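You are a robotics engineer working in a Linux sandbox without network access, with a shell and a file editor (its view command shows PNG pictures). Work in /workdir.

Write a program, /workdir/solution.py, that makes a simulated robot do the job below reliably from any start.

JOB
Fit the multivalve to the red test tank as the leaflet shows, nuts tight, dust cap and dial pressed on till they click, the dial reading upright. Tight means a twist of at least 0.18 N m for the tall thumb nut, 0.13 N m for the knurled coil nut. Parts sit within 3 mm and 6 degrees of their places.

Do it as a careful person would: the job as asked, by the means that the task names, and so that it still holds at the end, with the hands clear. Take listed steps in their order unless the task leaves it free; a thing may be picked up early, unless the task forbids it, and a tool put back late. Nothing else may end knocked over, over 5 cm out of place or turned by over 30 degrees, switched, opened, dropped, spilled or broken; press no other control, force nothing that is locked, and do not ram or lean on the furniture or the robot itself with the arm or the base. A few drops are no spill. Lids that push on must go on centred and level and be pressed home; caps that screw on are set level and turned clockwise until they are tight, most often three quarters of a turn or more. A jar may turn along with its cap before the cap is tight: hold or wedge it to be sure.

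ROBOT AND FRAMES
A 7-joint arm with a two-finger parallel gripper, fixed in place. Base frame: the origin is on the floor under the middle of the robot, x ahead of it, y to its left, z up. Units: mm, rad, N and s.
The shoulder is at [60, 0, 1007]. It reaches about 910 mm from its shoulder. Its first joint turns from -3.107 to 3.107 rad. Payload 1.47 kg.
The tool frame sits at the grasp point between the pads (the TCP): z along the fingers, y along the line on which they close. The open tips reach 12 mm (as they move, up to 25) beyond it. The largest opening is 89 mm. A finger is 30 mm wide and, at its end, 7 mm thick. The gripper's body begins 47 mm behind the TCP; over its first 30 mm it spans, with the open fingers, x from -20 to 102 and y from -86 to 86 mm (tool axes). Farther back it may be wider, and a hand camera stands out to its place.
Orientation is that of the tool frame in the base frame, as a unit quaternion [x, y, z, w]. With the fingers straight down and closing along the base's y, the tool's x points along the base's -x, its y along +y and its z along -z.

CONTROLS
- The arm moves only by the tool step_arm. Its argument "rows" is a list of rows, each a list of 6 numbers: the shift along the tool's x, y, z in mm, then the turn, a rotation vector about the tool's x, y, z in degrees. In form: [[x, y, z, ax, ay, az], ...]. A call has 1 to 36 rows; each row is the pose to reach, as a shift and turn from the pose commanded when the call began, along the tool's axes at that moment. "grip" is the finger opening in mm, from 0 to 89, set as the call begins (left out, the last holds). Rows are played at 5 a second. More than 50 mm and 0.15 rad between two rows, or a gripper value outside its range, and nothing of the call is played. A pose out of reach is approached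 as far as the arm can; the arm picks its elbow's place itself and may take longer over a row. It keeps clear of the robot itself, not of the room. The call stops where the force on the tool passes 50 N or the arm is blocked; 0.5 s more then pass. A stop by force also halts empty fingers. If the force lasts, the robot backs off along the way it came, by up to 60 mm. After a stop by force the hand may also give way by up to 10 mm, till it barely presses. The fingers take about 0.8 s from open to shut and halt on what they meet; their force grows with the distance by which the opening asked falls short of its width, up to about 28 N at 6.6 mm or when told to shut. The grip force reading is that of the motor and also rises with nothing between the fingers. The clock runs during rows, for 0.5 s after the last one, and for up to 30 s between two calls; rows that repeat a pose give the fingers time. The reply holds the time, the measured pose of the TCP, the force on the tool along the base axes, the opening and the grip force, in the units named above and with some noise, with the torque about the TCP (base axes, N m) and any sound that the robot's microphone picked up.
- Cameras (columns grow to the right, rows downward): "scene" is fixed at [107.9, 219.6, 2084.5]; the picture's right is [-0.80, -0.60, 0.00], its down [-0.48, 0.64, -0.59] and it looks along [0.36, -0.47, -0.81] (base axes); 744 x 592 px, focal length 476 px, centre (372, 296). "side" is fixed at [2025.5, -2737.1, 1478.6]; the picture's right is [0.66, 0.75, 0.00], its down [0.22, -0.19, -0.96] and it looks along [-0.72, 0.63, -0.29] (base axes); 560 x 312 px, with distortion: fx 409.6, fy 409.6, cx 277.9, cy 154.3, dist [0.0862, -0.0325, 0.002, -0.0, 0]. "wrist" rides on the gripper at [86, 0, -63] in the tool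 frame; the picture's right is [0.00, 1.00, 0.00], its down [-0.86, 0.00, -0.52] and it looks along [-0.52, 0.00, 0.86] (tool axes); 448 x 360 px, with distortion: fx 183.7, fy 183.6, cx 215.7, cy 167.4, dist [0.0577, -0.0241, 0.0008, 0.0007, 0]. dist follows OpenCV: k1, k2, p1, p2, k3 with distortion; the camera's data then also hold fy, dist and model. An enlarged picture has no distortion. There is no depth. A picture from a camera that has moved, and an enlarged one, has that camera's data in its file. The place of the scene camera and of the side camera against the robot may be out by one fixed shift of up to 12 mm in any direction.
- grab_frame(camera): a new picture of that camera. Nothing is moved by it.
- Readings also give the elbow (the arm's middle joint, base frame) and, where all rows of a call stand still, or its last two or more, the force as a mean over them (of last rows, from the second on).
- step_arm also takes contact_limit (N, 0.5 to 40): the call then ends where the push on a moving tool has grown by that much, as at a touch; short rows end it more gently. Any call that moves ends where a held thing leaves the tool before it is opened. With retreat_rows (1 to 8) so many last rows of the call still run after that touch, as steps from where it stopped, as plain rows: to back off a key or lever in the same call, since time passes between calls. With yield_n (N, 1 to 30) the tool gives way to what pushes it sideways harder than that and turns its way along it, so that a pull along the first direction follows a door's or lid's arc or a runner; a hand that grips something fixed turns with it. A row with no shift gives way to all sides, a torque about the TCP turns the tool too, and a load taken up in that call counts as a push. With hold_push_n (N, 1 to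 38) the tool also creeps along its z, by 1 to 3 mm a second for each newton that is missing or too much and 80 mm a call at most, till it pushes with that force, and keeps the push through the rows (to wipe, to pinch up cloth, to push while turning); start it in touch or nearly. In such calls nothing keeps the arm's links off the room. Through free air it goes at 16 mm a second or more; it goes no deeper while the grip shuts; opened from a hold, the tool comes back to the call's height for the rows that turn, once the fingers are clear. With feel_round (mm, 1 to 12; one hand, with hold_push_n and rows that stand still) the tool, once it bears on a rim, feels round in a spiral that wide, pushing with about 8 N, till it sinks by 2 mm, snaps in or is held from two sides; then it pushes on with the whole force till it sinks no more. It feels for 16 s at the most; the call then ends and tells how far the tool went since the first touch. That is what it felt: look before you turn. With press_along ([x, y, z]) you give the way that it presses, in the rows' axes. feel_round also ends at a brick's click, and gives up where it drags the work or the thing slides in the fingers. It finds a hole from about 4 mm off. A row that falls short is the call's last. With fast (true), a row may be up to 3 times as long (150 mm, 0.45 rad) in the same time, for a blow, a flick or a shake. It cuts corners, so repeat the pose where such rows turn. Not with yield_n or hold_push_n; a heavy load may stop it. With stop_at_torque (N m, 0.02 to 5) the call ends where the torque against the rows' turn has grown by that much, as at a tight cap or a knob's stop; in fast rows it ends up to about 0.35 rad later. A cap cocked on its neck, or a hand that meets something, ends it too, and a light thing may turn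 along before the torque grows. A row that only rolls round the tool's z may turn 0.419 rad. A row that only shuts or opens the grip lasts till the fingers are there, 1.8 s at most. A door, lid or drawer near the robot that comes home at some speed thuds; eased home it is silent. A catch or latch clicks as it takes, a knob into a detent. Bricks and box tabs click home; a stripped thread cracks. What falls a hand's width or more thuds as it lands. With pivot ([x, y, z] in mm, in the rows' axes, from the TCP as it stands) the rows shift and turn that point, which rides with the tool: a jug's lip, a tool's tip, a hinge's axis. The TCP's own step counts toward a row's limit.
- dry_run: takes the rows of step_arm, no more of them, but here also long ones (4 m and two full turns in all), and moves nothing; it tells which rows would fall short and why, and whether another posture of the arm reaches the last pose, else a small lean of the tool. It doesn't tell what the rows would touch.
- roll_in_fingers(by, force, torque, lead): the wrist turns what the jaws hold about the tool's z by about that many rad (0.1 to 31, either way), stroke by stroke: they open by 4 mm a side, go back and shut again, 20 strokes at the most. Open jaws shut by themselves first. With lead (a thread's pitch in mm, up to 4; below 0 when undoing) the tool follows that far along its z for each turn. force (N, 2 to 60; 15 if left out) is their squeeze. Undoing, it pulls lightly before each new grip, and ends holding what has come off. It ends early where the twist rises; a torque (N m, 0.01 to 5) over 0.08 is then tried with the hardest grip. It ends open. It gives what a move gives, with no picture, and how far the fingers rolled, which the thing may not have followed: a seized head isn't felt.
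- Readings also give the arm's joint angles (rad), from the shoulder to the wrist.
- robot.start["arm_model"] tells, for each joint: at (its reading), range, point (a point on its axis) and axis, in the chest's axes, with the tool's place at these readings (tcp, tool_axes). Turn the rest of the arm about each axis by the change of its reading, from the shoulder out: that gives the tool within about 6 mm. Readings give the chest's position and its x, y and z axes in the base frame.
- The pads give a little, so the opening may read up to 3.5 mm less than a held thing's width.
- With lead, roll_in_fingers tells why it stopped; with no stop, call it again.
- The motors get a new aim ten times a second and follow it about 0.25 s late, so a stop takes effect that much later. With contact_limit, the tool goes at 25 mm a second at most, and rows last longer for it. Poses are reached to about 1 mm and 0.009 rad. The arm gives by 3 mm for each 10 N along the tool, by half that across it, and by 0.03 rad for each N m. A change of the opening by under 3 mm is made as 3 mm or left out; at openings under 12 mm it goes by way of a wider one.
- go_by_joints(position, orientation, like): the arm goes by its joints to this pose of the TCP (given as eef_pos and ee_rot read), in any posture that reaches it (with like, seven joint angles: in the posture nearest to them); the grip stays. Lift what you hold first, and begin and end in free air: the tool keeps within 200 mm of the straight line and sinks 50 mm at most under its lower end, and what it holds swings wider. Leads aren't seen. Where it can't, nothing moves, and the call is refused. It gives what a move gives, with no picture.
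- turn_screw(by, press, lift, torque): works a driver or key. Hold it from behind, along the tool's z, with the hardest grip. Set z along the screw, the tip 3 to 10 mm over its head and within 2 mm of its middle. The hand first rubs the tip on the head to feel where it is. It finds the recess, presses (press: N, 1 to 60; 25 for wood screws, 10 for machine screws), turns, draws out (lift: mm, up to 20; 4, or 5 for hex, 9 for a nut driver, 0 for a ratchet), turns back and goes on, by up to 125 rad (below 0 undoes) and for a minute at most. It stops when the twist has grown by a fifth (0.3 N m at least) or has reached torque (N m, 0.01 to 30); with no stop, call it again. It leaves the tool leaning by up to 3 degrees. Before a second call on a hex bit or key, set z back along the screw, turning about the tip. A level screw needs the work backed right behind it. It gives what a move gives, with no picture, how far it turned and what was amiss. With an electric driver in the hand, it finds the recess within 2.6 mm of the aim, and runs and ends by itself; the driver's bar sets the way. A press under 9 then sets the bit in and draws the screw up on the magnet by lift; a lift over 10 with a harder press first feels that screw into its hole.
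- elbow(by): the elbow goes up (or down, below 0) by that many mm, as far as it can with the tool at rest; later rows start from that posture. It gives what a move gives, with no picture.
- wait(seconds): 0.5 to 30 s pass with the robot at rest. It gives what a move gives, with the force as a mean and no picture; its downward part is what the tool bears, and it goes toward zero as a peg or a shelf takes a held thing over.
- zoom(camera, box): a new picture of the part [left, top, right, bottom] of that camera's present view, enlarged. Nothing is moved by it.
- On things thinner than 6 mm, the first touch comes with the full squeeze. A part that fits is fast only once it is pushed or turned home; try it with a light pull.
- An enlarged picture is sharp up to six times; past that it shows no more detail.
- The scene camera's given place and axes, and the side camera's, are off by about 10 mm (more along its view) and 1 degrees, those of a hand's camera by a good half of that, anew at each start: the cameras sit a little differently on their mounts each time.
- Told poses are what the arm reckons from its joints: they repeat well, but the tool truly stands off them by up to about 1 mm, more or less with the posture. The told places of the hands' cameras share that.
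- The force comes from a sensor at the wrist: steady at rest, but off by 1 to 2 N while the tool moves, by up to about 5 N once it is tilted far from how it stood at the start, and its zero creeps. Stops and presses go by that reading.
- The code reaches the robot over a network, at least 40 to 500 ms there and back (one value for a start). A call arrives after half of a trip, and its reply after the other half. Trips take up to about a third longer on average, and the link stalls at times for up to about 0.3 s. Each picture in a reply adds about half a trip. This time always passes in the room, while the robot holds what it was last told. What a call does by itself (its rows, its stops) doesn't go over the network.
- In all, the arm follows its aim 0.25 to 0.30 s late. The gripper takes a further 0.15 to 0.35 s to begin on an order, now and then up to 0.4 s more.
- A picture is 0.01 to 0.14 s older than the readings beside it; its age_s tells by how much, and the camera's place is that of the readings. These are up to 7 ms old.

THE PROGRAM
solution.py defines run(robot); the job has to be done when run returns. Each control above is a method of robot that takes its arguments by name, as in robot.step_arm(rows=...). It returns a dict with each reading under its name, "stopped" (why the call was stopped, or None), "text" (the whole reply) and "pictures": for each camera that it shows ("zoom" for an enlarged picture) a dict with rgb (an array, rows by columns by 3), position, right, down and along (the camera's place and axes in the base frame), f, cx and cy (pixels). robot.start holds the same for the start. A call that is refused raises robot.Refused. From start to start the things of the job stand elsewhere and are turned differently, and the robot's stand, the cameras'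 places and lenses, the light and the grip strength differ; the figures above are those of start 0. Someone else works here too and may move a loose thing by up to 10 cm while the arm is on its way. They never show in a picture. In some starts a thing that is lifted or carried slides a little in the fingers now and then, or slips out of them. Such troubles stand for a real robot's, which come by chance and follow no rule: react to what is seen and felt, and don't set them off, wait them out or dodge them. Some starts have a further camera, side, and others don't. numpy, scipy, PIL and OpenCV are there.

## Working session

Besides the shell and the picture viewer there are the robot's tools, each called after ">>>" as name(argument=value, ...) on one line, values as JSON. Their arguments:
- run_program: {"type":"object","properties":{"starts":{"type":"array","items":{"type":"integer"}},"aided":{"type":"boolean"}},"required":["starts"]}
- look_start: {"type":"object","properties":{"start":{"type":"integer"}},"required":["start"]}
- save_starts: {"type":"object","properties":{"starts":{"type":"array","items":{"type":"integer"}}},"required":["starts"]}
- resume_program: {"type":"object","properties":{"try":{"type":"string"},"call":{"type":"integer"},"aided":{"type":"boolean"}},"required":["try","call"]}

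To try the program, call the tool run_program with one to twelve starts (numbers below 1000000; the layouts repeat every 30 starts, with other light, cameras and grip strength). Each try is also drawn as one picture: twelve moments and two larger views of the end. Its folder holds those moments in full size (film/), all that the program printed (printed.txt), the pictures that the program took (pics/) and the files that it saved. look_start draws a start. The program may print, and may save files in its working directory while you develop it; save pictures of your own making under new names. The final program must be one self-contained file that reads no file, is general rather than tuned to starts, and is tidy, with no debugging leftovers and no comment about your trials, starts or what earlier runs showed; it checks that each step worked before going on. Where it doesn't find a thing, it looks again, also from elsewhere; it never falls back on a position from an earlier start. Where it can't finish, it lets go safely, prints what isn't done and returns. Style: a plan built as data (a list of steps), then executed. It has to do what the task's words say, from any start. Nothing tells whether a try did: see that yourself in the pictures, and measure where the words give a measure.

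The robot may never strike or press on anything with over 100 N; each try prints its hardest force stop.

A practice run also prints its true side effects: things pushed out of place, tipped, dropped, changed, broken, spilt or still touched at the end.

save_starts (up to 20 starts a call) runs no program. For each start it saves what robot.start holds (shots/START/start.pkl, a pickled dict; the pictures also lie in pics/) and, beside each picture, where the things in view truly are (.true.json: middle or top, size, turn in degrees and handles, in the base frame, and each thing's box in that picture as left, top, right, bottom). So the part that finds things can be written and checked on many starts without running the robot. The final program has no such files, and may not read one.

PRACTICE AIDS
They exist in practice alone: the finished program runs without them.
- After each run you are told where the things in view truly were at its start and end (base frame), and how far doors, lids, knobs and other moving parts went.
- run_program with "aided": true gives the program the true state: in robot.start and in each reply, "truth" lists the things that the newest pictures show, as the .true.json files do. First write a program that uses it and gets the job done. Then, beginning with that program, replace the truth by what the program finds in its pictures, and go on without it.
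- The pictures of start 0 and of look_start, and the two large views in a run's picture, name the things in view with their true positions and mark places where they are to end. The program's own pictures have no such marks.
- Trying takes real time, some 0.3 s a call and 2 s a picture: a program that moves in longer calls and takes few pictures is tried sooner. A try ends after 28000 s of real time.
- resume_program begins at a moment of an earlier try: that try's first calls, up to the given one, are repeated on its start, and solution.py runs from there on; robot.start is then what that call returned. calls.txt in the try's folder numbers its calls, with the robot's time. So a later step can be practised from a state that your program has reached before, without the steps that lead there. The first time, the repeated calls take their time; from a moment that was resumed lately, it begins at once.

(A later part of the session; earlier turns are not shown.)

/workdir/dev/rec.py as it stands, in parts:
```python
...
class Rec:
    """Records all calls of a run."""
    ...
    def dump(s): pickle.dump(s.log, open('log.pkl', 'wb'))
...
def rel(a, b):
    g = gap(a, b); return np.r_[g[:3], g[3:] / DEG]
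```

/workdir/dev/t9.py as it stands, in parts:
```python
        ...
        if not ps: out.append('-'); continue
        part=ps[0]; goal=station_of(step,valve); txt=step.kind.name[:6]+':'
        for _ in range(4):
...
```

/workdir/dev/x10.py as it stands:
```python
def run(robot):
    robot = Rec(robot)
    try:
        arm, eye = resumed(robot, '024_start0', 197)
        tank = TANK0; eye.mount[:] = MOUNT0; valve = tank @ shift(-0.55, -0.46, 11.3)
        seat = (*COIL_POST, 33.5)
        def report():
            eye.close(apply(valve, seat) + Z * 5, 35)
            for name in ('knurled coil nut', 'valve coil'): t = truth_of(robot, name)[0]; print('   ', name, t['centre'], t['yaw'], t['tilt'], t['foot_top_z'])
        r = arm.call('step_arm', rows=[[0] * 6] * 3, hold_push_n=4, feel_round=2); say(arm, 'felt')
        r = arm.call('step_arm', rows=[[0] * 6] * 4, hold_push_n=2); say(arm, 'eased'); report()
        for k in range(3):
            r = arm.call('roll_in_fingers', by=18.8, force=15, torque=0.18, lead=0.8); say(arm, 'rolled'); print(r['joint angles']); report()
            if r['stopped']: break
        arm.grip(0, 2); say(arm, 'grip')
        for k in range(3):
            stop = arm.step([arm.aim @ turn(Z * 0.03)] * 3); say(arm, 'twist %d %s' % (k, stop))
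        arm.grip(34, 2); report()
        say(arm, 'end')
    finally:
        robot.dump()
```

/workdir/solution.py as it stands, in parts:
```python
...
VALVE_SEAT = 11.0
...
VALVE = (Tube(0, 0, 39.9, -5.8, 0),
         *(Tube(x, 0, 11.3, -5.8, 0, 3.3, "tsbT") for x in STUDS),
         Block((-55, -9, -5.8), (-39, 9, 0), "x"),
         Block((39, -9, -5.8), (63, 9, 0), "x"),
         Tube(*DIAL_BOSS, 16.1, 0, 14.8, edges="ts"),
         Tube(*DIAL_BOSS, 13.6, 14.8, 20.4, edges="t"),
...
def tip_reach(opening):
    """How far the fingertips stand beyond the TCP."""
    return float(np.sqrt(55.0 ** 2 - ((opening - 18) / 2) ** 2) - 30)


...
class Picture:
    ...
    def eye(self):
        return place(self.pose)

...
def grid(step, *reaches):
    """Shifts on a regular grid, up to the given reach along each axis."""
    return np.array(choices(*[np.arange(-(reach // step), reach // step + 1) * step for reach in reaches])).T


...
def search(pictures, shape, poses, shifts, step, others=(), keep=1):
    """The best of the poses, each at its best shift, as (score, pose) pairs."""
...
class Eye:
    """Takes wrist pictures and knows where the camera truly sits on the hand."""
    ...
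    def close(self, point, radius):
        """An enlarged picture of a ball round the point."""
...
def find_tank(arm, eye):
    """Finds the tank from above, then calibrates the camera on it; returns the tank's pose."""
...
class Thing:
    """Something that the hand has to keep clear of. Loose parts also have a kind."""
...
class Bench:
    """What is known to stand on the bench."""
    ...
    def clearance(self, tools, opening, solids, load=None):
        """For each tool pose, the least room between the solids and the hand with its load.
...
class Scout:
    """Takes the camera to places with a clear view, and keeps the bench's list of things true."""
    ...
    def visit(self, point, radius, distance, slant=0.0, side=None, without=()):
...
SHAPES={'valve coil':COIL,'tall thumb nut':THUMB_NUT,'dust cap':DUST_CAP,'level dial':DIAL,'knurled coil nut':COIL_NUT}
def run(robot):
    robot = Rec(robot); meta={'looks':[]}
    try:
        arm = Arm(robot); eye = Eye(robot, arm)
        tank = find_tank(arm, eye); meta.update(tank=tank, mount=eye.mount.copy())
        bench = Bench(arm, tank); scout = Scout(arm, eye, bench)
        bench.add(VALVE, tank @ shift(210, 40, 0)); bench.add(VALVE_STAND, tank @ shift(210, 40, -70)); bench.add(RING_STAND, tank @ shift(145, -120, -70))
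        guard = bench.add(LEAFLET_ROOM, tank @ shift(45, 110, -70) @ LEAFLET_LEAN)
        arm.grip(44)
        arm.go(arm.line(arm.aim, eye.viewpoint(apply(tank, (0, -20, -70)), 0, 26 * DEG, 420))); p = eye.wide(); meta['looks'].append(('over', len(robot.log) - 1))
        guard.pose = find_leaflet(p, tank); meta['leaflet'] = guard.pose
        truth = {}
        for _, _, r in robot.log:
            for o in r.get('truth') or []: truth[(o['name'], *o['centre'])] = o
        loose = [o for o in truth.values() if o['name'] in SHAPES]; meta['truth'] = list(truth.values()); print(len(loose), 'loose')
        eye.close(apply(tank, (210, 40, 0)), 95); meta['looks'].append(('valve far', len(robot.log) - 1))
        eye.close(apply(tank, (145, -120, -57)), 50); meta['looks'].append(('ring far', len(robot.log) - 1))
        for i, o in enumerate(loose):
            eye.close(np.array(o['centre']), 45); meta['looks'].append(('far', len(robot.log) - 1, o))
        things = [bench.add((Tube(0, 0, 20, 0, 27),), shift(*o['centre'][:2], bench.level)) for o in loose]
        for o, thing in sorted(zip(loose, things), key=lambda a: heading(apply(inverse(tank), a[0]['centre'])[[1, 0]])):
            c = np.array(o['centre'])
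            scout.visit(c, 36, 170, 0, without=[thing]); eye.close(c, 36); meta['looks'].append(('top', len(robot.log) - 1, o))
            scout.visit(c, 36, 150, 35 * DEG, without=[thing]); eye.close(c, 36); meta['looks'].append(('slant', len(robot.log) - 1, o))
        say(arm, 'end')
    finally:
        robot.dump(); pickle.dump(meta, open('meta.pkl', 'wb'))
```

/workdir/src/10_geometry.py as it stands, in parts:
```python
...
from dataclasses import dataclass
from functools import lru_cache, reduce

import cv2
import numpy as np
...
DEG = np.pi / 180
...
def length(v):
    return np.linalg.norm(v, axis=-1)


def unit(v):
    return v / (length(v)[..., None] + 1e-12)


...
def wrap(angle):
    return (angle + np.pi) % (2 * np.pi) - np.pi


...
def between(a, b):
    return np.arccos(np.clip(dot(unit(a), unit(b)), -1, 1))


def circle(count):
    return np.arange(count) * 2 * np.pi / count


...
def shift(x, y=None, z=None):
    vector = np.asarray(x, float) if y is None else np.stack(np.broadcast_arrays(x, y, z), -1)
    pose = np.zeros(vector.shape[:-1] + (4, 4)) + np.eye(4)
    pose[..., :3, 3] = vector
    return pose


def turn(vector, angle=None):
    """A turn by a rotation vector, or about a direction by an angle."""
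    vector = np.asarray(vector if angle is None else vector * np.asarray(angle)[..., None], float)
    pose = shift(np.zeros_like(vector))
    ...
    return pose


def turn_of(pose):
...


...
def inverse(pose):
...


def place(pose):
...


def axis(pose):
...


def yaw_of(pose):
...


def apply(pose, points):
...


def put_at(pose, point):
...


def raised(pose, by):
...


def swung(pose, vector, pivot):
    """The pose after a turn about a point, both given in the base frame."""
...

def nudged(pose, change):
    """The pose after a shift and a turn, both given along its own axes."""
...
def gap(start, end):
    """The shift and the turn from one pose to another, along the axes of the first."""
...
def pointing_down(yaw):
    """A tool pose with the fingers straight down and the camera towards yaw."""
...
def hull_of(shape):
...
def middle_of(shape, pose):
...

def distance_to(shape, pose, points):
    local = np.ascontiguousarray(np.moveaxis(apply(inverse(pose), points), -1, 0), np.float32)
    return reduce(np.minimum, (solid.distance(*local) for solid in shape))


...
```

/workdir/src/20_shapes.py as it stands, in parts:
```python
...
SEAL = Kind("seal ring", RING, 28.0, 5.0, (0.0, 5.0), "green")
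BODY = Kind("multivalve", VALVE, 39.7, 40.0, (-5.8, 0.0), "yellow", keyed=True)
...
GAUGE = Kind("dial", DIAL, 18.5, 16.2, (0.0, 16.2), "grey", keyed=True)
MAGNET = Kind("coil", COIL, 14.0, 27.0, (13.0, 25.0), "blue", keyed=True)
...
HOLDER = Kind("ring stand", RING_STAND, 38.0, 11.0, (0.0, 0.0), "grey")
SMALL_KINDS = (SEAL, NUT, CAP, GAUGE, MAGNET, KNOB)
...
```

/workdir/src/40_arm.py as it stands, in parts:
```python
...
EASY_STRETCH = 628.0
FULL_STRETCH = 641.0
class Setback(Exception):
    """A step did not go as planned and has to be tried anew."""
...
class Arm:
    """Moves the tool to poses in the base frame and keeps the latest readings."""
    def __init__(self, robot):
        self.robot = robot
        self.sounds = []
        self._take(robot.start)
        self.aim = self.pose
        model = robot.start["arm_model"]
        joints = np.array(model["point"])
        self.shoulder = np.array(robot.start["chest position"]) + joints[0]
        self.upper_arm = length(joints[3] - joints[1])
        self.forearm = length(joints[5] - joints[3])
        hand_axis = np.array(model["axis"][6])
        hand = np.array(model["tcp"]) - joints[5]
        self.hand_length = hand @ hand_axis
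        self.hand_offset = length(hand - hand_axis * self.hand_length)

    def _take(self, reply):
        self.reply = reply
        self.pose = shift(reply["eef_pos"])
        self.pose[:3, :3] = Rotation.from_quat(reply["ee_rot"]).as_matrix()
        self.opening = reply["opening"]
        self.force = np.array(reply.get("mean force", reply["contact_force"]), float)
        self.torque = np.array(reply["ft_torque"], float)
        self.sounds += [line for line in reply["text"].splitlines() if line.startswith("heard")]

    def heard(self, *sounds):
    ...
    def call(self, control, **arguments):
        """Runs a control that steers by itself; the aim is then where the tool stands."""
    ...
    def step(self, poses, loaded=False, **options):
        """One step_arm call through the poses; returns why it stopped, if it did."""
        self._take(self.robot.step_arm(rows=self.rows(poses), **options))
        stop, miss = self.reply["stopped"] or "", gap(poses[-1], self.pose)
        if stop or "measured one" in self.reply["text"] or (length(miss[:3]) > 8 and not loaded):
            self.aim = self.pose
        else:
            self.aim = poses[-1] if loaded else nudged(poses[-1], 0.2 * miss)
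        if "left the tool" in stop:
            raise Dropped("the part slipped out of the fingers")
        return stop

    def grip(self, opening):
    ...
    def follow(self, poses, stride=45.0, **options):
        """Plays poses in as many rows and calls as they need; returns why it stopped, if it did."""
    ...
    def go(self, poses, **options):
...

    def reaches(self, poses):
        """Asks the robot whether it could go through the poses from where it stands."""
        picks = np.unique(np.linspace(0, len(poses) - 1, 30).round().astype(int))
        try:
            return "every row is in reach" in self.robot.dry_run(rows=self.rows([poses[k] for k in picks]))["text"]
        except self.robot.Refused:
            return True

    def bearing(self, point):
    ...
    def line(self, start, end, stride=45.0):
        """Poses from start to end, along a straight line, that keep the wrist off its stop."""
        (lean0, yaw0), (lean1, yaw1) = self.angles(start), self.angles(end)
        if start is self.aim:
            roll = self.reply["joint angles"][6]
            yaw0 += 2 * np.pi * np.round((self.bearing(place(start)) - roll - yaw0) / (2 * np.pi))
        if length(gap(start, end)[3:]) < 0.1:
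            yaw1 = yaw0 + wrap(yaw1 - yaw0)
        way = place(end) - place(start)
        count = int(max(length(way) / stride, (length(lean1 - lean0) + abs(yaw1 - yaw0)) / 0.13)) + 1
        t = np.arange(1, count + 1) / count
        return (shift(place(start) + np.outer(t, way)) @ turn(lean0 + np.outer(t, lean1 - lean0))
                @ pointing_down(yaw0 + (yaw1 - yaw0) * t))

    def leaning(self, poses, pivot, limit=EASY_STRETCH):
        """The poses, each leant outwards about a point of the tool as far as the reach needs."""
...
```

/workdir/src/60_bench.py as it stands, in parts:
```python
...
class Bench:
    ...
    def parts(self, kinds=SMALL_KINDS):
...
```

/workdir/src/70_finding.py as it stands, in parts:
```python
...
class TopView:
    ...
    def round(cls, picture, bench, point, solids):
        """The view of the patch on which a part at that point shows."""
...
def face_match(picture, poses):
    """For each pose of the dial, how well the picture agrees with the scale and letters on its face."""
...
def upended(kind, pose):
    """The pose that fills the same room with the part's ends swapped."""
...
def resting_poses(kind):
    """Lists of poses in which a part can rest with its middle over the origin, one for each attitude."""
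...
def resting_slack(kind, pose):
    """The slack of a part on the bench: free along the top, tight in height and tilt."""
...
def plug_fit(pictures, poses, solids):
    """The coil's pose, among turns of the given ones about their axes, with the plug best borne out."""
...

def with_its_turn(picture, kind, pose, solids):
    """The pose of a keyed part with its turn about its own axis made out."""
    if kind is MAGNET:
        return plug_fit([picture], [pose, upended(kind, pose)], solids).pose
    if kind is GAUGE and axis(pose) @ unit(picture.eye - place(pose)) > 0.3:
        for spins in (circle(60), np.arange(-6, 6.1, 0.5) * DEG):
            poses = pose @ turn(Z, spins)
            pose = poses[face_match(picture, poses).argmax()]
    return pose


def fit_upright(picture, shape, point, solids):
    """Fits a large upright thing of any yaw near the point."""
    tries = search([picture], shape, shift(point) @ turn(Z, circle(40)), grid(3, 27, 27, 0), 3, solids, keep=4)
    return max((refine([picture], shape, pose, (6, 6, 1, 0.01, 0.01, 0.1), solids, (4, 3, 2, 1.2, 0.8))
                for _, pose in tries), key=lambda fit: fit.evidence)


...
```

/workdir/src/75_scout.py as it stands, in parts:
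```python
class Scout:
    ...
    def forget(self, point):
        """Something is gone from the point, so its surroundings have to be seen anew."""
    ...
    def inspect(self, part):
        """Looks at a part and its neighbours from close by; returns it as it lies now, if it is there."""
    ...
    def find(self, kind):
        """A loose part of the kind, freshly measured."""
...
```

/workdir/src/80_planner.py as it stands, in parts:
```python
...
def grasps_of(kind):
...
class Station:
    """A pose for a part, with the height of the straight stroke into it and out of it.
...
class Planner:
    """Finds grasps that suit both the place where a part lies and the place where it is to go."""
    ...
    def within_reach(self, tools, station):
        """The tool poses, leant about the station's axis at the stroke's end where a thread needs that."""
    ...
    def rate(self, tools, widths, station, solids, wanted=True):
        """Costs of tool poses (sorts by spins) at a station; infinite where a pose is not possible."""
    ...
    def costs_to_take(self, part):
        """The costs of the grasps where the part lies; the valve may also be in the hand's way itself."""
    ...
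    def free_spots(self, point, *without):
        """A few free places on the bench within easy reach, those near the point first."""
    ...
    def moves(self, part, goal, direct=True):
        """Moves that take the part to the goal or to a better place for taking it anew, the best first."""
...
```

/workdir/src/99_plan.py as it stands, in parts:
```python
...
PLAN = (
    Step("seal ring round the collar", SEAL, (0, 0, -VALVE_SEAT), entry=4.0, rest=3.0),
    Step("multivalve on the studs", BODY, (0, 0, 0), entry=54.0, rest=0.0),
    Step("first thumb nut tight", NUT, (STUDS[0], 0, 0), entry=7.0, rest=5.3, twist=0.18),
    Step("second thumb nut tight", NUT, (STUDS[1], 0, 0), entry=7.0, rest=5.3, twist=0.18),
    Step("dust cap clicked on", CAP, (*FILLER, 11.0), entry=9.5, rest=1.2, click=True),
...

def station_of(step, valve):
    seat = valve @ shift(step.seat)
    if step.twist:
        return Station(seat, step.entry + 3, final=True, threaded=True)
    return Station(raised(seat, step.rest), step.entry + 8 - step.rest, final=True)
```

```bash
cd /workdir && python3 - <<'E'
p='src/40_arm.py'; s=open(p).read()
s=s.replace('''    def reaches(self, poses):''','''    def trim(self, pose):
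        """Takes up what the tool falls short of a pose."""
        for _ in range(3):
            miss = gap(self.pose, pose)
            if length(miss[:3]) < 0.4 and length(miss[3:]) < 0.4 * DEG:
                return
            self.step([nudged(self.aim, miss)] * 2)

    def lower(self, end, limit, slow=6.0):
        """Moves straight to a pose, gently over the last mm; tells whether a touch ended it."""
        way = place(self.aim) - place(end)
        backs = np.linspace(min(slow, length(way)), 0, int(slow / 1.5) + 1)
        return bool(self.follow(shift(np.outer(backs, unit(way))) @ end, 5.0, contact_limit=limit))

    def push(self, force, zero):
        """Bears straight down with a force, and gives way to what pushes the tool aside."""
        load = self.force - zero
        outward = unit((place(self.pose) - self.shoulder) * (1, 1, 0))
        step = (load - force * Z) * (0.15, 0.15, 0.33) - 0.1 * (force - load[2]) * outward
        self.step([shift(step) @ self.aim] * 3, loaded=True)

    def reaches(self, poses):''')
s=s.replace('''        self.sounds = []
''','''        self.sounds = []
        self.aim_known = True
''')
s=s.replace('''        self.aim = self.pose
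        return self.reply["stopped"] or ""
''','''        self.aim, self.aim_known = self.pose, False
        return self.reply["stopped"] or ""
''')
s=s.replace('''            self.aim = self.pose
        else:
            self.aim = poses[-1] if loaded else nudged(poses[-1], 0.2 * miss)
''','''            self.aim = self.pose
        elif loaded:
            self.aim = poses[-1]
        else:
            free = length(gap(self.aim, poses[-1])[:3]) > 8
            self.aim = nudged(poses[-1], miss if free and not self.aim_known else 0.2 * miss)
            self.aim_known |= free
''')
open(p,'w').write(s)

p='src/70_finding.py'; s=open(p).read()
a=s.index('def with_its_turn'); b=s.index('def fit_upright')
s=s[:a]+'''def dial_turned(picture, pose, reach):
    """The dial's pose, turned about its axis by up to reach degrees to where its face agrees best."""
    for spins in (np.arange(-reach, reach + 1, 6), np.arange(-6, 6.1, 0.5)):
        poses = pose @ turn(Z, spins * DEG)
        pose = poses[face_match(picture, poses).argmax()]
    return pose


def with_its_turn(picture, kind, pose, solids):
    """The pose of a keyed part with its turn about its own axis made out."""
    if kind is MAGNET:
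        return plug_fit([picture], [pose, upended(kind, pose)], solids).pose
    if kind is GAUGE and axis(pose) @ unit(picture.eye - place(pose)) > 0.3:
        return dial_turned(picture, pose, 180)
    return pose


'''+s[b:]
open(p,'w').write(s)

p='src/10_geometry.py'; s=open(p).read()
s=s.replace("from functools import lru_cache, reduce\n","from functools import lru_cache, reduce\nfrom itertools import islice\n")
s=s.replace('''def distance_to(''','''def radius_of(shape):
    return length(hull_of(shape) - middle_of(shape, np.eye(4))).max()


def distance_to(''')
open(p,'w').write(s)
E
cat > src/85_hand.py <<'E'
# ---------------------------------------------------------------- taking and setting down

class Hand:
    """Takes parts up and sets them down, and knows how the held part sits in the fingers."""

    def __init__(self, arm, eye, bench, planner):
        self.arm, self.eye, self.bench, self.planner = arm, eye, bench, planner
        self.part = self.held = None
        self.width = 0.0
        self.failed = []

    @property
    def part_pose(self):
        return self.arm.pose @ self.held

    def opening_for(self, tool, width, solids, spares):
        """The widest of the openings, given as spares over the width, that there is room for."""
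        for opening in np.minimum(width + np.array(spares), 89):
            if self.bench.clearance(tool[None], opening, solids, width=width)[0][0] > 3.5:
                break
        return opening

    def way_out(self, tool, part):
        """Poses that take the open fingers from the tool's pose up until they are clear of the part."""
        up = unit(Z - tool[:3, 1] * tool[2, 1])
        tips = apply(tool, [(x, y, 25) for x in (-15, 15) for y in (-12, 12)])
        rise = apply(part.pose, hull_of(part.shape))[:, 2].max() + 7 - tips[:, 2].min()
        poses = shift(np.outer(np.linspace(0.2, 1, 5), up * max(rise, 10) / up[2])) @ tool
        return self.arm.leaning(poses, (0, 0, 20), FULL_STRETCH - 2)

    def close_up(self, kind, pose):
        return self.eye.close(middle_of(kind.shape, pose), radius_of(kind.shape) + 12)

    def reach_round(self, part, kind, grasp, width):
        """Brings the open fingers round a part; tells whether there was a way to it."""
        arm, bench = self.arm, self.bench
        tool, solids = part.pose @ grasp, bench.solids(part)
        if any(length(miss[:3]) < 6 and length(miss[3:]) < 0.25 for miss in (gap(old, tool) for old in self.failed)):
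            return False
        opening = self.opening_for(tool, width, solids, (12,) if kind is SEAL else (16, 12, 9, 6))
        way = self.way_out(tool, part)
        room, _ = bench.clearance(np.array([tool, *way]), opening, solids)
        if room.min() < min(room[0] - 1, 1):
            return False
        arm.grip(opening)
        if not bench.travel(way[-1]) or not arm.reaches([tool]):
            return False
        fit = locate(self.close_up(kind, part.pose), part.shape, part.pose, grid(0.75, 3.75, 3.75, 0),
                     resting_slack(kind, part.pose), solids)
        if fit.quality < 0.33:
            raise Setback(f"the {kind.name} is no longer where it was seen")
        part.pose = fit.pose
        tool = part.pose @ grasp
        arm.go(self.way_out(tool, part)[-1:])
        touched = arm.lower(raised(tool, -2.7), 2.0, 9) if kind is SEAL else arm.lower(tool, 4.0, 4.5)
        if touched and length(place(arm.pose) - place(tool)) > 3:
            self.failed.append(tool)
            raise Setback(f"something is in the way to the {kind.name}")
        return True

    def take(self, part, move):
        """Grips a part and lifts it off; tells whether there was a way to it."""
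        arm, kind = self.arm, part.kind
        if not self.reach_round(part, kind, move.grasp, move.width):
            return False
        opening = arm.opening
        arm.grip(0)
        if abs(arm.opening + 0.4 - move.width) > 3:
            self.failed.append(arm.pose)
            arm.grip(opening)
            raise Setback(f"the {kind.name} did not come between the fingers")
        miss = gap(arm.pose, part.pose @ move.grasp)[:3]
        self.part, self.width, self.held = part, move.width, shift(miss * (1, 0, 1)) @ inverse(move.grasp)
        self.bench.things.remove(part)
        arm.go([raised(arm.aim, 68 if kind is BODY else 6)], stride=12)
        return True

    def look(self, picture):
        """Measures anew how the held part sits, for it may have slid along the pads."""
        kind, tool, solids = self.part.kind, picture.tool, self.bench.solids()
        pose = tool @ self.held
        pivot = apply(pose, (0, 0, np.mean(kind.band)))

        def fit(start, play):
            return refine([picture], kind.shape, start, (2, 0.6, play, 0.015, 0.07, 0.015), solids, (1.5, 1, 0.7, 0.6),
                          put_at(tool, apply(start, (0, 0, np.mean(kind.band)))))

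        turned = swung(pose, np.outer(np.arange(-30, 31, 5) * DEG, tool[:3, 1]), pivot)
        tries = search([picture], kind.shape, turned, grid(1.5, 12, 0, 12) @ tool[:3, :3].T, 1.5, solids, keep=3)
        stayed, slid = fit(pose, 0.6), max((fit(start, 2.5) for _, start in tries), key=lambda fit: fit.evidence)
        best = slid if slid.evidence > 1.15 * stayed.evidence + 3 else stayed
        if best.quality > 0.3:
            self.held = inverse(tool) @ (dial_turned(picture, best.pose, 6) if kind is GAUGE else best.pose)

    def tool_for(self, pose):
        """The tool's pose that has the held part at a pose, leant about the part where the reach needs it."""
        return self.arm.leaning((pose @ inverse(self.held))[None], place(self.held), FULL_STRETCH - 2)[0]

    def carry(self, station, height):
        """Brings the held part to a height over the station; returns the spin with which it arrives."""
        arm, bench, kind = self.arm, self.bench, self.part.kind
        spins = SPINS[:1] if kind.keyed and station.final or kind is BODY else SPINS
        tools = station.pose @ spins @ inverse(self.held)
        costs = self.planner.rate(tools[None], self.width, station, bench.solids())[0]
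        costs += 0.3 * length(gap(arm.aim, tools)[:, 3:])
        if station.threaded:
            costs += np.abs(wrap(arm.bearing(place(tools)) - yaw_of(tools)) + 1.0)
        for k in np.argsort(costs)[:6]:
            end = self.tool_for(raised(station.pose @ spins[k], height))
            if np.isfinite(costs[k]) and bench.travel(end, apply(self.held, hull_of(kind.shape))):
                return spins[k]
        raise Setback(f"there is no way to carry the {kind.name}")

    def set_down(self, station):
        """Puts the held part at the station and returns it."""
        arm, kind = self.arm, self.part.kind
        height = 66 if kind is BODY else 12
        pose = station.pose @ self.carry(station, height)
        self.look(self.close_up(kind, self.part_pose))
        arm.go([self.tool_for(raised(pose, height - 3))])
        arm.lower(self.tool_for(raised(pose, -4)), 2.5, 8)
        return self.let_go(put_at(pose, np.r_[place(self.part_pose)[:2], place(pose)[2]]))

    def let_go(self, pose):
        """Leaves the held part at a pose, draws the hand off it and returns it."""
        arm, part = self.arm, self.part
        arm.grip(self.opening_for(arm.pose, self.width, self.bench.solids(), (8,) if part.kind is SEAL else (12, 9, 6)))
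        part.pose, self.part = pose, None
        self.bench.things.append(part)
        arm.go(self.way_out(arm.aim, part), stride=12)
        return part


E
cat > src/99_plan.py.new <<'E'
class Fitter:
    """Carries out the steps of the plan and checks each of them."""

    def __init__(self, robot):
        self.arm = arm = Arm(robot)
        self.eye = eye = Eye(robot, arm)
        self.bench = bench = Bench(arm, find_tank(arm, eye))
        self.scout = Scout(arm, eye, bench, [step.kind for step in PLAN])
        self.planner = Planner(arm, bench)
        self.hand = Hand(arm, eye, bench, self.planner)
        self.base = bench.things[0]
        self.mounted = {}
        self.stray = None
        self.scout.overview()

    def valve_on(self, pose):
        """The valve's frame for a pose of the base, which is the tank until the valve is on."""
        return pose if self.base.shape is VALVE else raised(pose, VALVE_SEAT)

    def seat_of(self, step):
        return self.valve_on(self.base.pose) @ shift(step.seat)

    def sight_seat(self, step, picture, part, pose):
        """The step's seat as the picture shows it, with the step's part at the given pose."""
        base = self.base
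        others = self.bench.solids(base, part) + [(part.shape, pose)]
        fit = refine([picture], base.shape, base.pose, (1.5, 1.5, 0.7, 0.005, 0.005, 0.01), others, (2, 1.2, 0.8, 0.6))
        return self.valve_on(fit.pose if fit.quality > 0.3 else base.pose) @ shift(step.seat)

    def seat_picture(self, step, height):
        point = place(self.seat_of(step)) + Z * (height + step.kind.height) / 2
        return self.eye.close(point + 0.2 * (place(self.base.pose) - point), 100 if step.kind is BODY else 55)

    def take(self, part, goal, direct=True):
        """Takes the part in the best way there is; returns the station that the grasp is meant for."""
        for move in islice(self.planner.moves(part, goal, direct), 10):
            if self.hand.take(part, move):
                return move.station
        raise Setback(f"there is no way to take the {part.kind.name}")

    def lay_out(self):
        """Moves those parts away from the tank that the valve and its fittings would shut in."""
        bench, scout = self.bench, self.scout
        scout.search()
        for index, step in list(enumerate(PLAN))[2:]:
            fittings = [Thing(earlier.kind.shape, self.seat_of(earlier)) for earlier in PLAN[1:index]]
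            for part in bench.parts([step.kind]):
                if length(part.middle - place(bench.tank)) > 180:
                    continue
                now = self.planner.costs_to_take(part).min()
                bench.things += fittings
                later = self.planner.costs_to_take(part).min()
                bench.things = [thing for thing in bench.things if thing not in fittings]
                if later > now + 3:
                    self.arm.grip(0)
                    part = scout.inspect(part)
                    if part is None:
                        raise Setback(f"the {step.kind.name} is no longer where it was seen")
                    self.hand.set_down(self.take(part, station_of(step, self.seat_of(step)), direct=False))
                    break

    def fetch(self, step):
        """Gets the step's part into a grasp that can mount it, setting it down on the way if need be."""
        goal = station_of(step, self.seat_of(step))
        part, self.stray = self.stray or self.scout.find(step.kind), None
        for _ in range(5):
            station = self.take(part, goal)
            if station is goal:
                return
            part = self.hand.set_down(station)
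        raise Setback(f"the {step.kind.name} could not be brought into a good grasp")

    def line_up(self, step, spin, height):
        """Corrects the held part's place over its seat by eye; returns the seat."""
        arm, hand = self.arm, self.hand
        for _ in range(3):
            picture = self.seat_picture(step, height)
            hand.look(picture)
            seat = self.sight_seat(step, picture, hand.part, hand.part_pose)
            if step.twist and between(axis(hand.held), -Z) > 5 * DEG:
                raise Setback(f"the {step.kind.name} has turned in the fingers")
            tool = hand.tool_for(raised(seat @ spin, height))
            miss = gap(arm.pose, tool)
            arm.go([tool])
            if length(miss[:3]) < 3 and length(miss[3:]) < 3 * DEG:
                break
        return seat

    def thread_catches(self, zero):
        """Gives the held nut a first turn, then tries it with a light pull."""
        arm = self.arm
        arm.push(4.0, zero)
        nut, start = self.hand.part_pose, arm.aim
        stroke = min(2.6, 2.7 - arm.reply["joint angles"][6])
        turns = swung(start, np.outer(np.linspace(0, stroke, 20), -axis(nut)), place(nut))
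        arm.step([*turns, turns[-1]], loaded=True, stop_at_torque=0.15)
        arm.step([raised(arm.pose, 2.2)] * 3, loaded=True)
        caught = arm.force[2] - zero[2] < -3
        arm.step([raised(arm.aim, -2.2)] * 2, loaded=True)
        return caught

    def mount(self, step):
        """Puts the held part on its seat and lets it go."""
        arm, hand = self.arm, self.hand
        station = station_of(step, self.seat_of(step))
        self.arm.sounds.clear()
        for _ in range(3):
            spin = hand.carry(station, step.entry + 10 - (place(station.pose) - place(self.seat_of(step)))[2])
            seat = self.line_up(step, spin, step.entry + 10)
            tool = hand.tool_for(raised(seat @ spin, step.entry + 2.5))
            arm.go([tool], stride=5)
            arm.trim(tool)
            zero = arm.force
            end = raised(arm.aim, step.rest - step.entry - 6)
            arm.lower(end, 3.0, 9)
            for feel in (False, True):
                if feel:
                    down = (-arm.pose[2, :3]).round(3).tolist()
                    arm.call("step_arm", rows=[[0] * 6] * 3, hold_push_n=6, feel_round=3, press_along=down)
                    arm.call("step_arm", rows=[[0] * 6] * 5, hold_push_n=1, press_along=down)
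                height = (place(hand.part_pose) - place(seat))[2]
                if self.thread_catches(zero) if step.twist else height < step.rest + 1.4:
                    part = hand.let_go(raised(self.seat_of(step), step.rest))
                    part.kind, self.mounted[step] = None, part
                    self.scout.wanted.remove(step.kind)
                    return
            arm.go([hand.tool_for(raised(seat @ inverse(seat) @ hand.part_pose, step.entry + 10 - height))], stride=10)
        raise Setback(f"the {step.kind.name} does not go on")

    def check(self, step, height):
        """Makes sure by eye that the step's part sits at that height over its seat."""
        kind, part = step.kind, self.mounted[step]
        for side in (None, 0.0, 2.1, -2.1):
            seat = self.seat_of(step)
            if side is not None and not self.scout.visit(place(seat) + 10 * Z, 60, 170, 30 * DEG, side, without=[part]):
                continue
            picture = self.seat_picture(step, height)
            seat = self.sight_seat(step, picture, part, raised(seat, height))
            fit = locate(picture, kind.shape, raised(seat, height), grid(0.75, 3, 3, 1.5),
                         (2, 2, 1.5, 0.04, 0.04, 0.05 * (kind in (BODY, MAGNET))), self.bench.solids(part))
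            pose = dial_turned(picture, fit.pose, 12) if kind is GAUGE else fit.pose
            error = gap(raised(seat, height), pose)
            if fit.quality > 0.33 and length(error[:3]) < 2.5 and length(error[3:]) < 4 * DEG:
                part.pose = self.seat_of(step) @ inverse(seat) @ pose
                return
        del self.mounted[step]
        self.scout.wanted.append(kind)
        part.kind, part.pose = kind, pose
        if fit.quality > 0.33:
            self.stray = part
        else:
            self.bench.things.remove(part)
            self.scout.forget(place(seat))
        raise Setback(f"the {kind.name} does not sit right")

    def press(self, step):
        """Presses the part with the shut fingertips until it clicks."""
        arm, bench, part = self.arm, self.bench, self.mounted[step]
        top = shift(apply(part.pose, (0, 0, step.kind.height)))
        tools = arm.leaning(top @ pointing_down(circle(24)) @ shift(0, 0, 10 - tip_reach(0) - 20), (0, 0, 34), EASY_STRETCH)
        costs = self.planner.rate(raised(tools, -10)[None], 0.0, Station(top, 10), bench.solids(part))[0]
        costs += 0.3 * length(gap(arm.aim, tools)[:, 3:])
        arm.grip(0)
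        tool = next((tools[k] for k in np.argsort(costs)[:6] if np.isfinite(costs[k]) and bench.travel(tools[k])), None)
        if tool is None:
            raise Setback(f"there is no way to press the {step.kind.name}")
        arm.trim(tool)
        zero = arm.force
        arm.lower(raised(arm.aim, -14), 3.0, 8)
        for force in (8, 15, 21, 27, 32, 37, 41, 43):
            if not arm.heard("snap", "click"):
                arm.push(force, zero)
        arm.step([raised(arm.pose, 0.3)] * 2, loaded=True)
        arm.go(self.hand.way_out(raised(arm.aim, 5), part))
        if not arm.heard("snap", "click"):
            raise Setback(f"the {step.kind.name} did not click")

    def screw(self, step):
        """Runs the nut down its thread, then twists it until the wrist measures more than is asked."""
        arm, kind, part = self.arm, step.kind, self.mounted[step]
        grasps, station = grasps_of(kind), station_of(step, self.seat_of(step))
        tools = station.pose @ grasps.tools
        costs = grasps.costs + self.planner.rate(tools, grasps.widths, station, self.bench.solids(part), grasps.final)
        costs += 0.5 * length(gap(arm.aim, tools.reshape(-1, 4, 4))[:, 3:]).reshape(costs.shape)
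        part.pose = raised(station.pose, (place(part.pose) - place(station.pose))[2])
        for k in np.argsort(costs, axis=None)[:8]:
            grasp = inverse(station.pose) @ self.planner.within_reach(tools.reshape(-1, 4, 4)[k][None], station)[0]
            if np.isfinite(costs.flat[k]) and self.hand.reach_round(part, kind, grasp, 2 * kind.radius):
                break
        else:
            raise Setback(f"there is no way to turn the {kind.name}")
        arm.trim(part.pose @ grasp)
        twist = 0.0
        for _ in range(4):
            if arm.call("roll_in_fingers", by=20.0, force=15, torque=round(1.4 * step.twist, 3), lead=1.0):
                part.pose = station.pose
                twist = self.twist_home(1.2 * step.twist)
                if twist > 1.2 * step.twist:
                    break
        arm.go(self.hand.way_out(arm.aim, part), stride=12)
        if twist <= 1.2 * step.twist:
            raise Setback(f"the {kind.name} is not tight")

    def twist_home(self, wanted):
        """Turns the nut between the fingers in small steps up to a twist; returns the twist reached."""
        arm = self.arm
        opening, zero, twist = arm.opening, arm.torque, 0.0
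        arm.step([arm.aim] * 2, grip=0.0, loaded=True)
        for _ in range(6):
            if twist <= wanted:
                arm.step([arm.aim @ turn(Z * 0.03)] * 3, loaded=True)
                twist = (zero - arm.torque) @ axis(arm.pose)
        arm.step([arm.aim] * 2, grip=opening, loaded=True)
        return twist

    def carry_out(self, step):
        if step not in self.mounted:
            if step is PLAN[0]:
                self.lay_out()
            self.fetch(step)
            self.mount(step)
        if step.click:
            self.check(step, step.rest)
            self.press(step)
        if step.twist:
            self.screw(step)
        self.check(step, 0.0)
        if step.kind is BODY:
            self.base = self.mounted[step]

    def recover(self):
        """Sets down what is still held, and brings the hand up."""
        arm, hand = self.arm, self.hand
        part = hand.part
        if part and abs(arm.opening - hand.width) > 4:
            self.scout.forget(place(arm.pose))
            hand.part = part = None
        if part:
            spots = self.planner.free_spots(place(arm.pose))
            rests = [pose for poses in resting_poses(part.kind)[::-1] for pose in poses]
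            rests.sort(key=lambda pose: round(between(axis(pose), axis(hand.part_pose)), 1))
            stations = ([Station(part.pose, 70.0)] if part.kind is BODY
                        else [Station(shift(spot) @ pose) for spot in spots for pose in rests[:3]])
            for station in stations:
                try:
                    hand.set_down(station)
                    break
                except Dropped:
                    raise
                except Setback:
                    continue
        else:
            arm.follow(arm.leaning(raised(arm.aim, np.arange(8.0, 49, 8)), (0, 0, 20), FULL_STRETCH - 2))


def run(robot):
    try:
        fitter = Fitter(robot)
    except Setback as setback:
        print(f"Nothing is done: {setback}.")
        return
    for index, step in enumerate(PLAN):
        if not fitter.attempt(step):
            print("Not done:", ", ".join(step.name for step in PLAN[index:]))
            break
    fitter.stand_clear()
E
python3 - <<'E'
s=open('/workdir/src/99_plan.py').read()
a=s.index('def station_of')
s=s[:a]+'''def station_of(step, seat):
    if step.twist:
        return Station(seat, step.entry + 3, final=True, threaded=True)
    return Station(raised(seat, step.rest), step.entry + 10 - step.rest, final=True)


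'''
n=open('/workdir/src/99_plan.py.new').read()
n=n.replace('''

def run(robot):''','''
    def attempt(self, step):
        """Carries out a step, trying anew after each setback; tells whether it is done."""
        for _ in range(9):
            try:
                self.carry_out(step)
                print(f"Done: {step.name}.")
                return True
            except (Setback, self.arm.robot.Refused) as setback:
                print(f"Setback: {setback}.")
            for _ in range(2):
                try:
                    self.recover()
                    break
                except (Setback, self.arm.robot.Refused) as setback:
                    print(f"Setback: {setback}.")
        return False

    def stand_clear(self):
        self.scout.visit(place(self.bench.tank), 100, 300)


def run(robot):''')
open('/workdir/src/99_plan.py','w').write(s+n)
import os; os.remove('/workdir/src/99_plan.py.new')
p='/workdir/dev/t9.py'; t=open(p).read().replace("goal=station_of(step,valve)","goal=station_of(step,valve@shift(step.seat))"); open(p,'w').write(t)
E
cat > dev/trace.py <<'E'
# dev instrumentation
import sys as _sys
_T={'robot':None,'fitter':None,'t0':time.time()}
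def note(*a):
    r=_T['robot']; last=next((x[2] for x in r.log[::-1] if 'time' in x[2]),{})
    print('[%d t%.0f]'%(len(r.log)-1,last.get('time',0)),*a)
def _wrap(cls,name,after):
    f=getattr(cls,name)
    def g(self,*a,**k):
        out=f(self,*a,**k); after(self,out,*a,**k); return out
    setattr(cls,name,g)
def _tk(p): return apply(inverse(_T['fitter'].bench.tank),p).round().astype(int)[:2].tolist()
_refine,_locate,_identify=refine,locate,identify
def refine(pictures,shape,prior,*a,**k):
    f=_refine(pictures,shape,prior,*a,**k); who=_sys._getframe(1).f_code.co_name
    if who=='sight_seat': note('  base q%.2f n%d'%(f.quality,f.count),rel(prior,f.pose))
    return f
def locate(picture,shape,pose,*a,**k):
    f=_locate(picture,shape,pose,*a,**k); who=_sys._getframe(1).f_code.co_name
    if who in('reach_round','check'): note('  %s q%.2f n%d'%(who,f.quality,f.count),rel(pose,f.pose))
    return f
def identify(picture,bench,point,solids,kinds):
    S=_identify(picture,bench,point,solids,kinds)
    note('  see',apply(inverse(bench.tank),point).round().astype(int)[:2].tolist(),[(x.kind.name,round(float(axis(x.pose)[2])),round(float(x.score),2)) for x in S[:2]]); return S
_look=Hand.look
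def look(self,picture):
    h=self.held; _look(self,picture); tool=picture.tool; c=(0,0,np.mean(self.part.kind.band))
    note('  in hand',apply(self.held,c)-apply(h,c),turn_of(self.held@inverse(h))/DEG,'q%.2f'%_refine([picture],self.part.shape,tool@self.held,(.01,)*6,self.bench.solids(),(0.6,)).quality)
Hand.look=look
_take=Hand.take
def take(self,part,move):
    tool=part.pose@move.grasp; st=move.station
    note('take',part.kind.name,_tk(part.middle),'lean %.0f'%(between(axis(tool),-Z)/DEG),'w%.0f'%move.width,'->','goal' if st.final else (_tk(place(st.pose)),round(float(axis(st.pose)[2]))))
    ok=_take(self,part,move); note('  took' if ok else '  no way',self.arm.opening); return ok
Hand.take=take
_wrap(Hand,'let_go',lambda s,o,*a: note('  let go',_tk(o.middle)))
_lower=Arm.lower
def lower(self,end,*a):
    z=self.force; t=_lower(self,end,*a); note('  lower',t,'left',place(self.pose)-place(end),'dF',self.force-z); return t
Arm.lower=lower
_wrap(Arm,'trim',lambda s,o,pose: note('  trim',rel(pose,s.pose)))
_wrap(Arm,'push',lambda s,o,f,zero: note('  push',f,s.force-zero,'z %.1f'%place(s.pose)[2]))
_wrap(Arm,'call',lambda s,o,c,**k: note('  call',c,{a:b for a,b in k.items() if a in('hold_push_n','feel_round','by')},o[:60],place(s.pose),s.force))
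_wrap(Fitter,'thread_catches',lambda s,o,zero: note('  catches',o,np.array(_T['robot'].log[-2][2].get('mean force'))-zero))
_wrap(Fitter,'twist_home',lambda s,o,w: note('  twist',o))
_wrap(Scout,'visit',lambda s,o,p,r,d,*a,**k: note('visit',_tk(p),d,o))
_travel=Bench.travel
def travel(self,end,load=None):
    o=_travel(self,end,load)
    if not o: note('  no travel',_T['robot'].log[-1][0],_T['robot'].log[-1][2]['text'][:150] if _T['robot'].log[-1][0]=='dry_run' else '')
    return o
Bench.travel=travel
_attempt=Fitter.attempt
def attempt(self,step):
    note('=====',step.name,'real %.0f'%(time.time()-_T['t0']))
    st=dict(call=len(_T['robot'].log)-1,mount=self.eye.mount.copy(),tank=self.bench.tank,aim=self.arm.aim,first=_T['start0'],
        things=[(next(k for k,v in globals().items() if v is t.shape),t.pose,t.kind and t.kind.name) for t in self.bench.things],
        mounted={PLAN.index(k):self.bench.things.index(v) for k,v in self.mounted.items()},seen=self.scout.seen.copy())
    pickle.dump(st,open('state%d.pkl'%PLAN.index(step),'wb'))
    return _attempt(self,step)
Fitter.attempt=attempt
_over=Scout.overview
def overview(self):
    _T['fitter']=type('F',(),{'bench':self.bench})(); _over(self)
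Scout.overview=overview
_run=run
def resume(robot,folder,index):
    st=pickle.load(open('/workdir/runs/%s/state%d.pkl'%(folder,index),'rb')); now=robot.start; robot.start=_T['start0']=st['first']
    f=Fitter.__new__(Fitter); f.arm=arm=Arm(robot); f.eye=eye=Eye(robot,arm); eye.mount[:]=st['mount']
    if 'eef_pos' in now: arm._take(now)
    else: arm._take(robot.wait(seconds=0.5))
    arm.aim=st['aim']; f.bench=bench=Bench(arm,st['tank']); kinds={k.name:k for k in SMALL_KINDS+(BODY,HOLDER)}
    bench.things=[Thing(globals()[n],p,kinds.get(k)) for n,p,k in st['things']]
    f.mounted={PLAN[k]:bench.things[v] for k,v in st['mounted'].items()}; f.base=f.mounted.get(PLAN[1],bench.things[0]); f.stray=None
    f.scout=Scout(arm,eye,bench,[s.kind for s in PLAN[index:]]); f.scout.seen=st['seen']; f.planner=Planner(arm,bench); f.hand=Hand(arm,eye,bench,f.planner); _T['fitter']=f
    for step in PLAN[index:RESUME[2] if len(RESUME)>2 else None]:
        if not f.attempt(step): break
RESUME=None
def run(robot):
    robot=_T['robot']=Rec(robot); _T['start0']=robot.start
    try: _run(robot) if RESUME is None else resume(robot,*RESUME[:2])
    except Exception: traceback.print_exc(file=_sys.stdout)
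    finally: note('end real %.0f'%(time.time()-_T['t0'])); robot.dump()
E
python3 dev/build.py dev/rec.py dev/trace.py && python3 -c "
import ast;ast.parse(open('/workdir/solution.py').read())" && wc -l solution.py && python3 -m pyflakes solution.py 2>&1 | head
```

```text
2208 solution.py
python3.13: No module named pyflakes
```

>>> run_program(starts=[5], aided=true)

```text
start 5: the program did not end by itself; ended at 9049 s after 6930 calls; force stops 0; side effects: none; picture: runs/028_start5/film.png
truly, at the start (base frame, mm): seal ring middle [677.0, 23.0, 753.0], turned -4.0 degrees; multivalve middle [754.0, 180.0, 799.0], turned 0.0 degrees; valve coil middle [574.0, 287.0, 754.0], turned -11.0 degrees; tall thumb nut middle [389.0, 243.0, 753.0], turned -124.0 degrees; tall thumb nut middle [600.0, -27.0, 753.0], turned -109.0 degrees; dust cap middle [764.0, -3.0, 748.0], turned -132.0 degrees; level dial middle [462.0, 9.0, 748.0], turned 16.0 degrees; knurled coil nut middle [410.0, 76.0, 747.0], turned 1.0 degrees; multivalve leaflet middle [550.0, 448.0, 873.0], turned -2.0 degrees
truly, at the end (base frame, mm): seal ring middle [540.0, 140.0, 812.0], turned -8.0 degrees; multivalve middle [545.0, 140.0, 810.0], turned 0.0 degrees; valve coil middle [574.0, 287.0, 754.0], turned -11.0 degrees; tall thumb nut middle [639.0, -30.0, 752.0], turned -175.0 degrees; tall thumb nut middle [478.0, 140.0, 841.0], turned -123.0 degrees; dust cap middle [764.0, -3.0, 748.0], turned -132.0 degrees; level dial middle [462.0, 9.0, 748.0], turned 16.0 degrees; knurled coil nut middle [410.0, 76.0, 747.0], turned 1.0 degrees; multivalve leaflet middle [550.0, 450.0, 873.0], turned -2.0 degrees

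[6849 t8920]   lower False left [ 0.2  -0.49 -0.04] dF [ 0.2 -0.1 -0.2]
[6851 t8922]   took 25.5
Setback: the arm did not get through: it fell short.
[6858 t8940]   in hand [ 4.12 -0.75 -5.56] [-0.18 13.1   0.02] q0.72
[6860 t8943]   lower True left [-0.06 -0.07  4.25] dF [0.5 0.1 0.4]
[6862 t8946]   let go [-159, 119]
[6865 t8953] visit [-142, 38] 250 True
[6868 t8957] visit [-159, 119] 170 True
[6870 t8957]   see [48, -169] [('thumb nut', 0, 1.16), ('dial', 0, 0.81)]
[6871 t8957]   see [68, -173] [('thumb nut', 0, 0.94), ('thumb nut', 1, 0.43)]
[6872 t8957]   see [-101, 11] []
[6873 t8957]   see [-146, 28] []
[6874 t8957]   see [-159, 119] [('thumb nut', 1, 1.35), ('thumb nut', -1, 0.92)]
[6874 t8957] take thumb nut [-159, 121] lean 0 w25 -> goal
[6879 t8967]   reach_round q0.65 n275 [ 0.37 -0.84  0.01  0.11 -0.27  0.  ]
[6881 t8970]   lower False left [-0.48 -0.17 -0.13] dF [0.  0.  0.2]
[6883 t8974]   took 24.9
Setback: the arm did not get through: it fell short.
[6890 t8991]   in hand [ 3.43 -0.79 -5.97] [-0.03 22.24  0.01] q0.72
[6892 t8994]   lower True left [-1.1  -0.5   4.88] dF [0.3 0.  0.6]
[6894 t8998]   let go [-160, 118]
[6897 t9004] visit [-140, 36] 250 True
[6900 t9008] visit [-160, 118] 170 True
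[6902 t9008]   see [48, -168] [('thumb nut', 0, 1.04), ('dial', 0, 0.76)]
[6903 t9008]   see [68, -173] [('thumb nut', 0, 0.82), ('thumb nut', 1, 0.41)]
[6904 t9008]   see [-101, 9] []
[6905 t9008]   see [-147, 28] []
[6906 t9008]   see [-195, -29] []
[6907 t9008]   see [-160, 118] [('thumb nut', 1, 1.33), ('thumb nut', -1, 0.96)]
[6907 t9008] take thumb nut [-160, 120] lean 0 w25 -> goal
[6912 t9019]   reach_round q0.64 n275 [ 0.13 -0.94  0.01  0.17 -0.18  0.  ]
[6914 t9022]   lower False left [-0.01 -0.14  0.07] dF [-0.1  0.1  0.1]
[6916 t9024]   took 24.9
[6919 t9029]   in hand [6.13 0.19 6.47] [-0.11 -0.55 -0.  ] q0.41
[6919 t9029]   base q0.68 n234 [ 0.53  0.33 -0.08  0.03 -0.02  0.13]
[6921 t9030]   in hand [10.12  0.07  4.42] [ 0.2  -6.03  0.01] q0.44
[6921 t9030]   base q0.74 n219 [ 0.67  0.41 -0.15  0.03 -0.02  0.16]
Setback: the thumb nut has turned in the fingers.
[6924 t9036]   in hand [-10.77  -0.13  10.09] [ -0.03 -18.03  -0.01] q0.35
[6926 t9039]   lower False left [-0.41 -0.27 -0.16] dF [ 0.   0.1 -0.3]
[6928 t9042]   let go [20, -170]
Not done: first thumb nut tight, second thumb nut tight, dust cap clicked on, dial clicked on upright, coil on its post, coil nut tight
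[6930 t9049] visit [0, 0] 300 True
[6930 t9049] end real 11183
```

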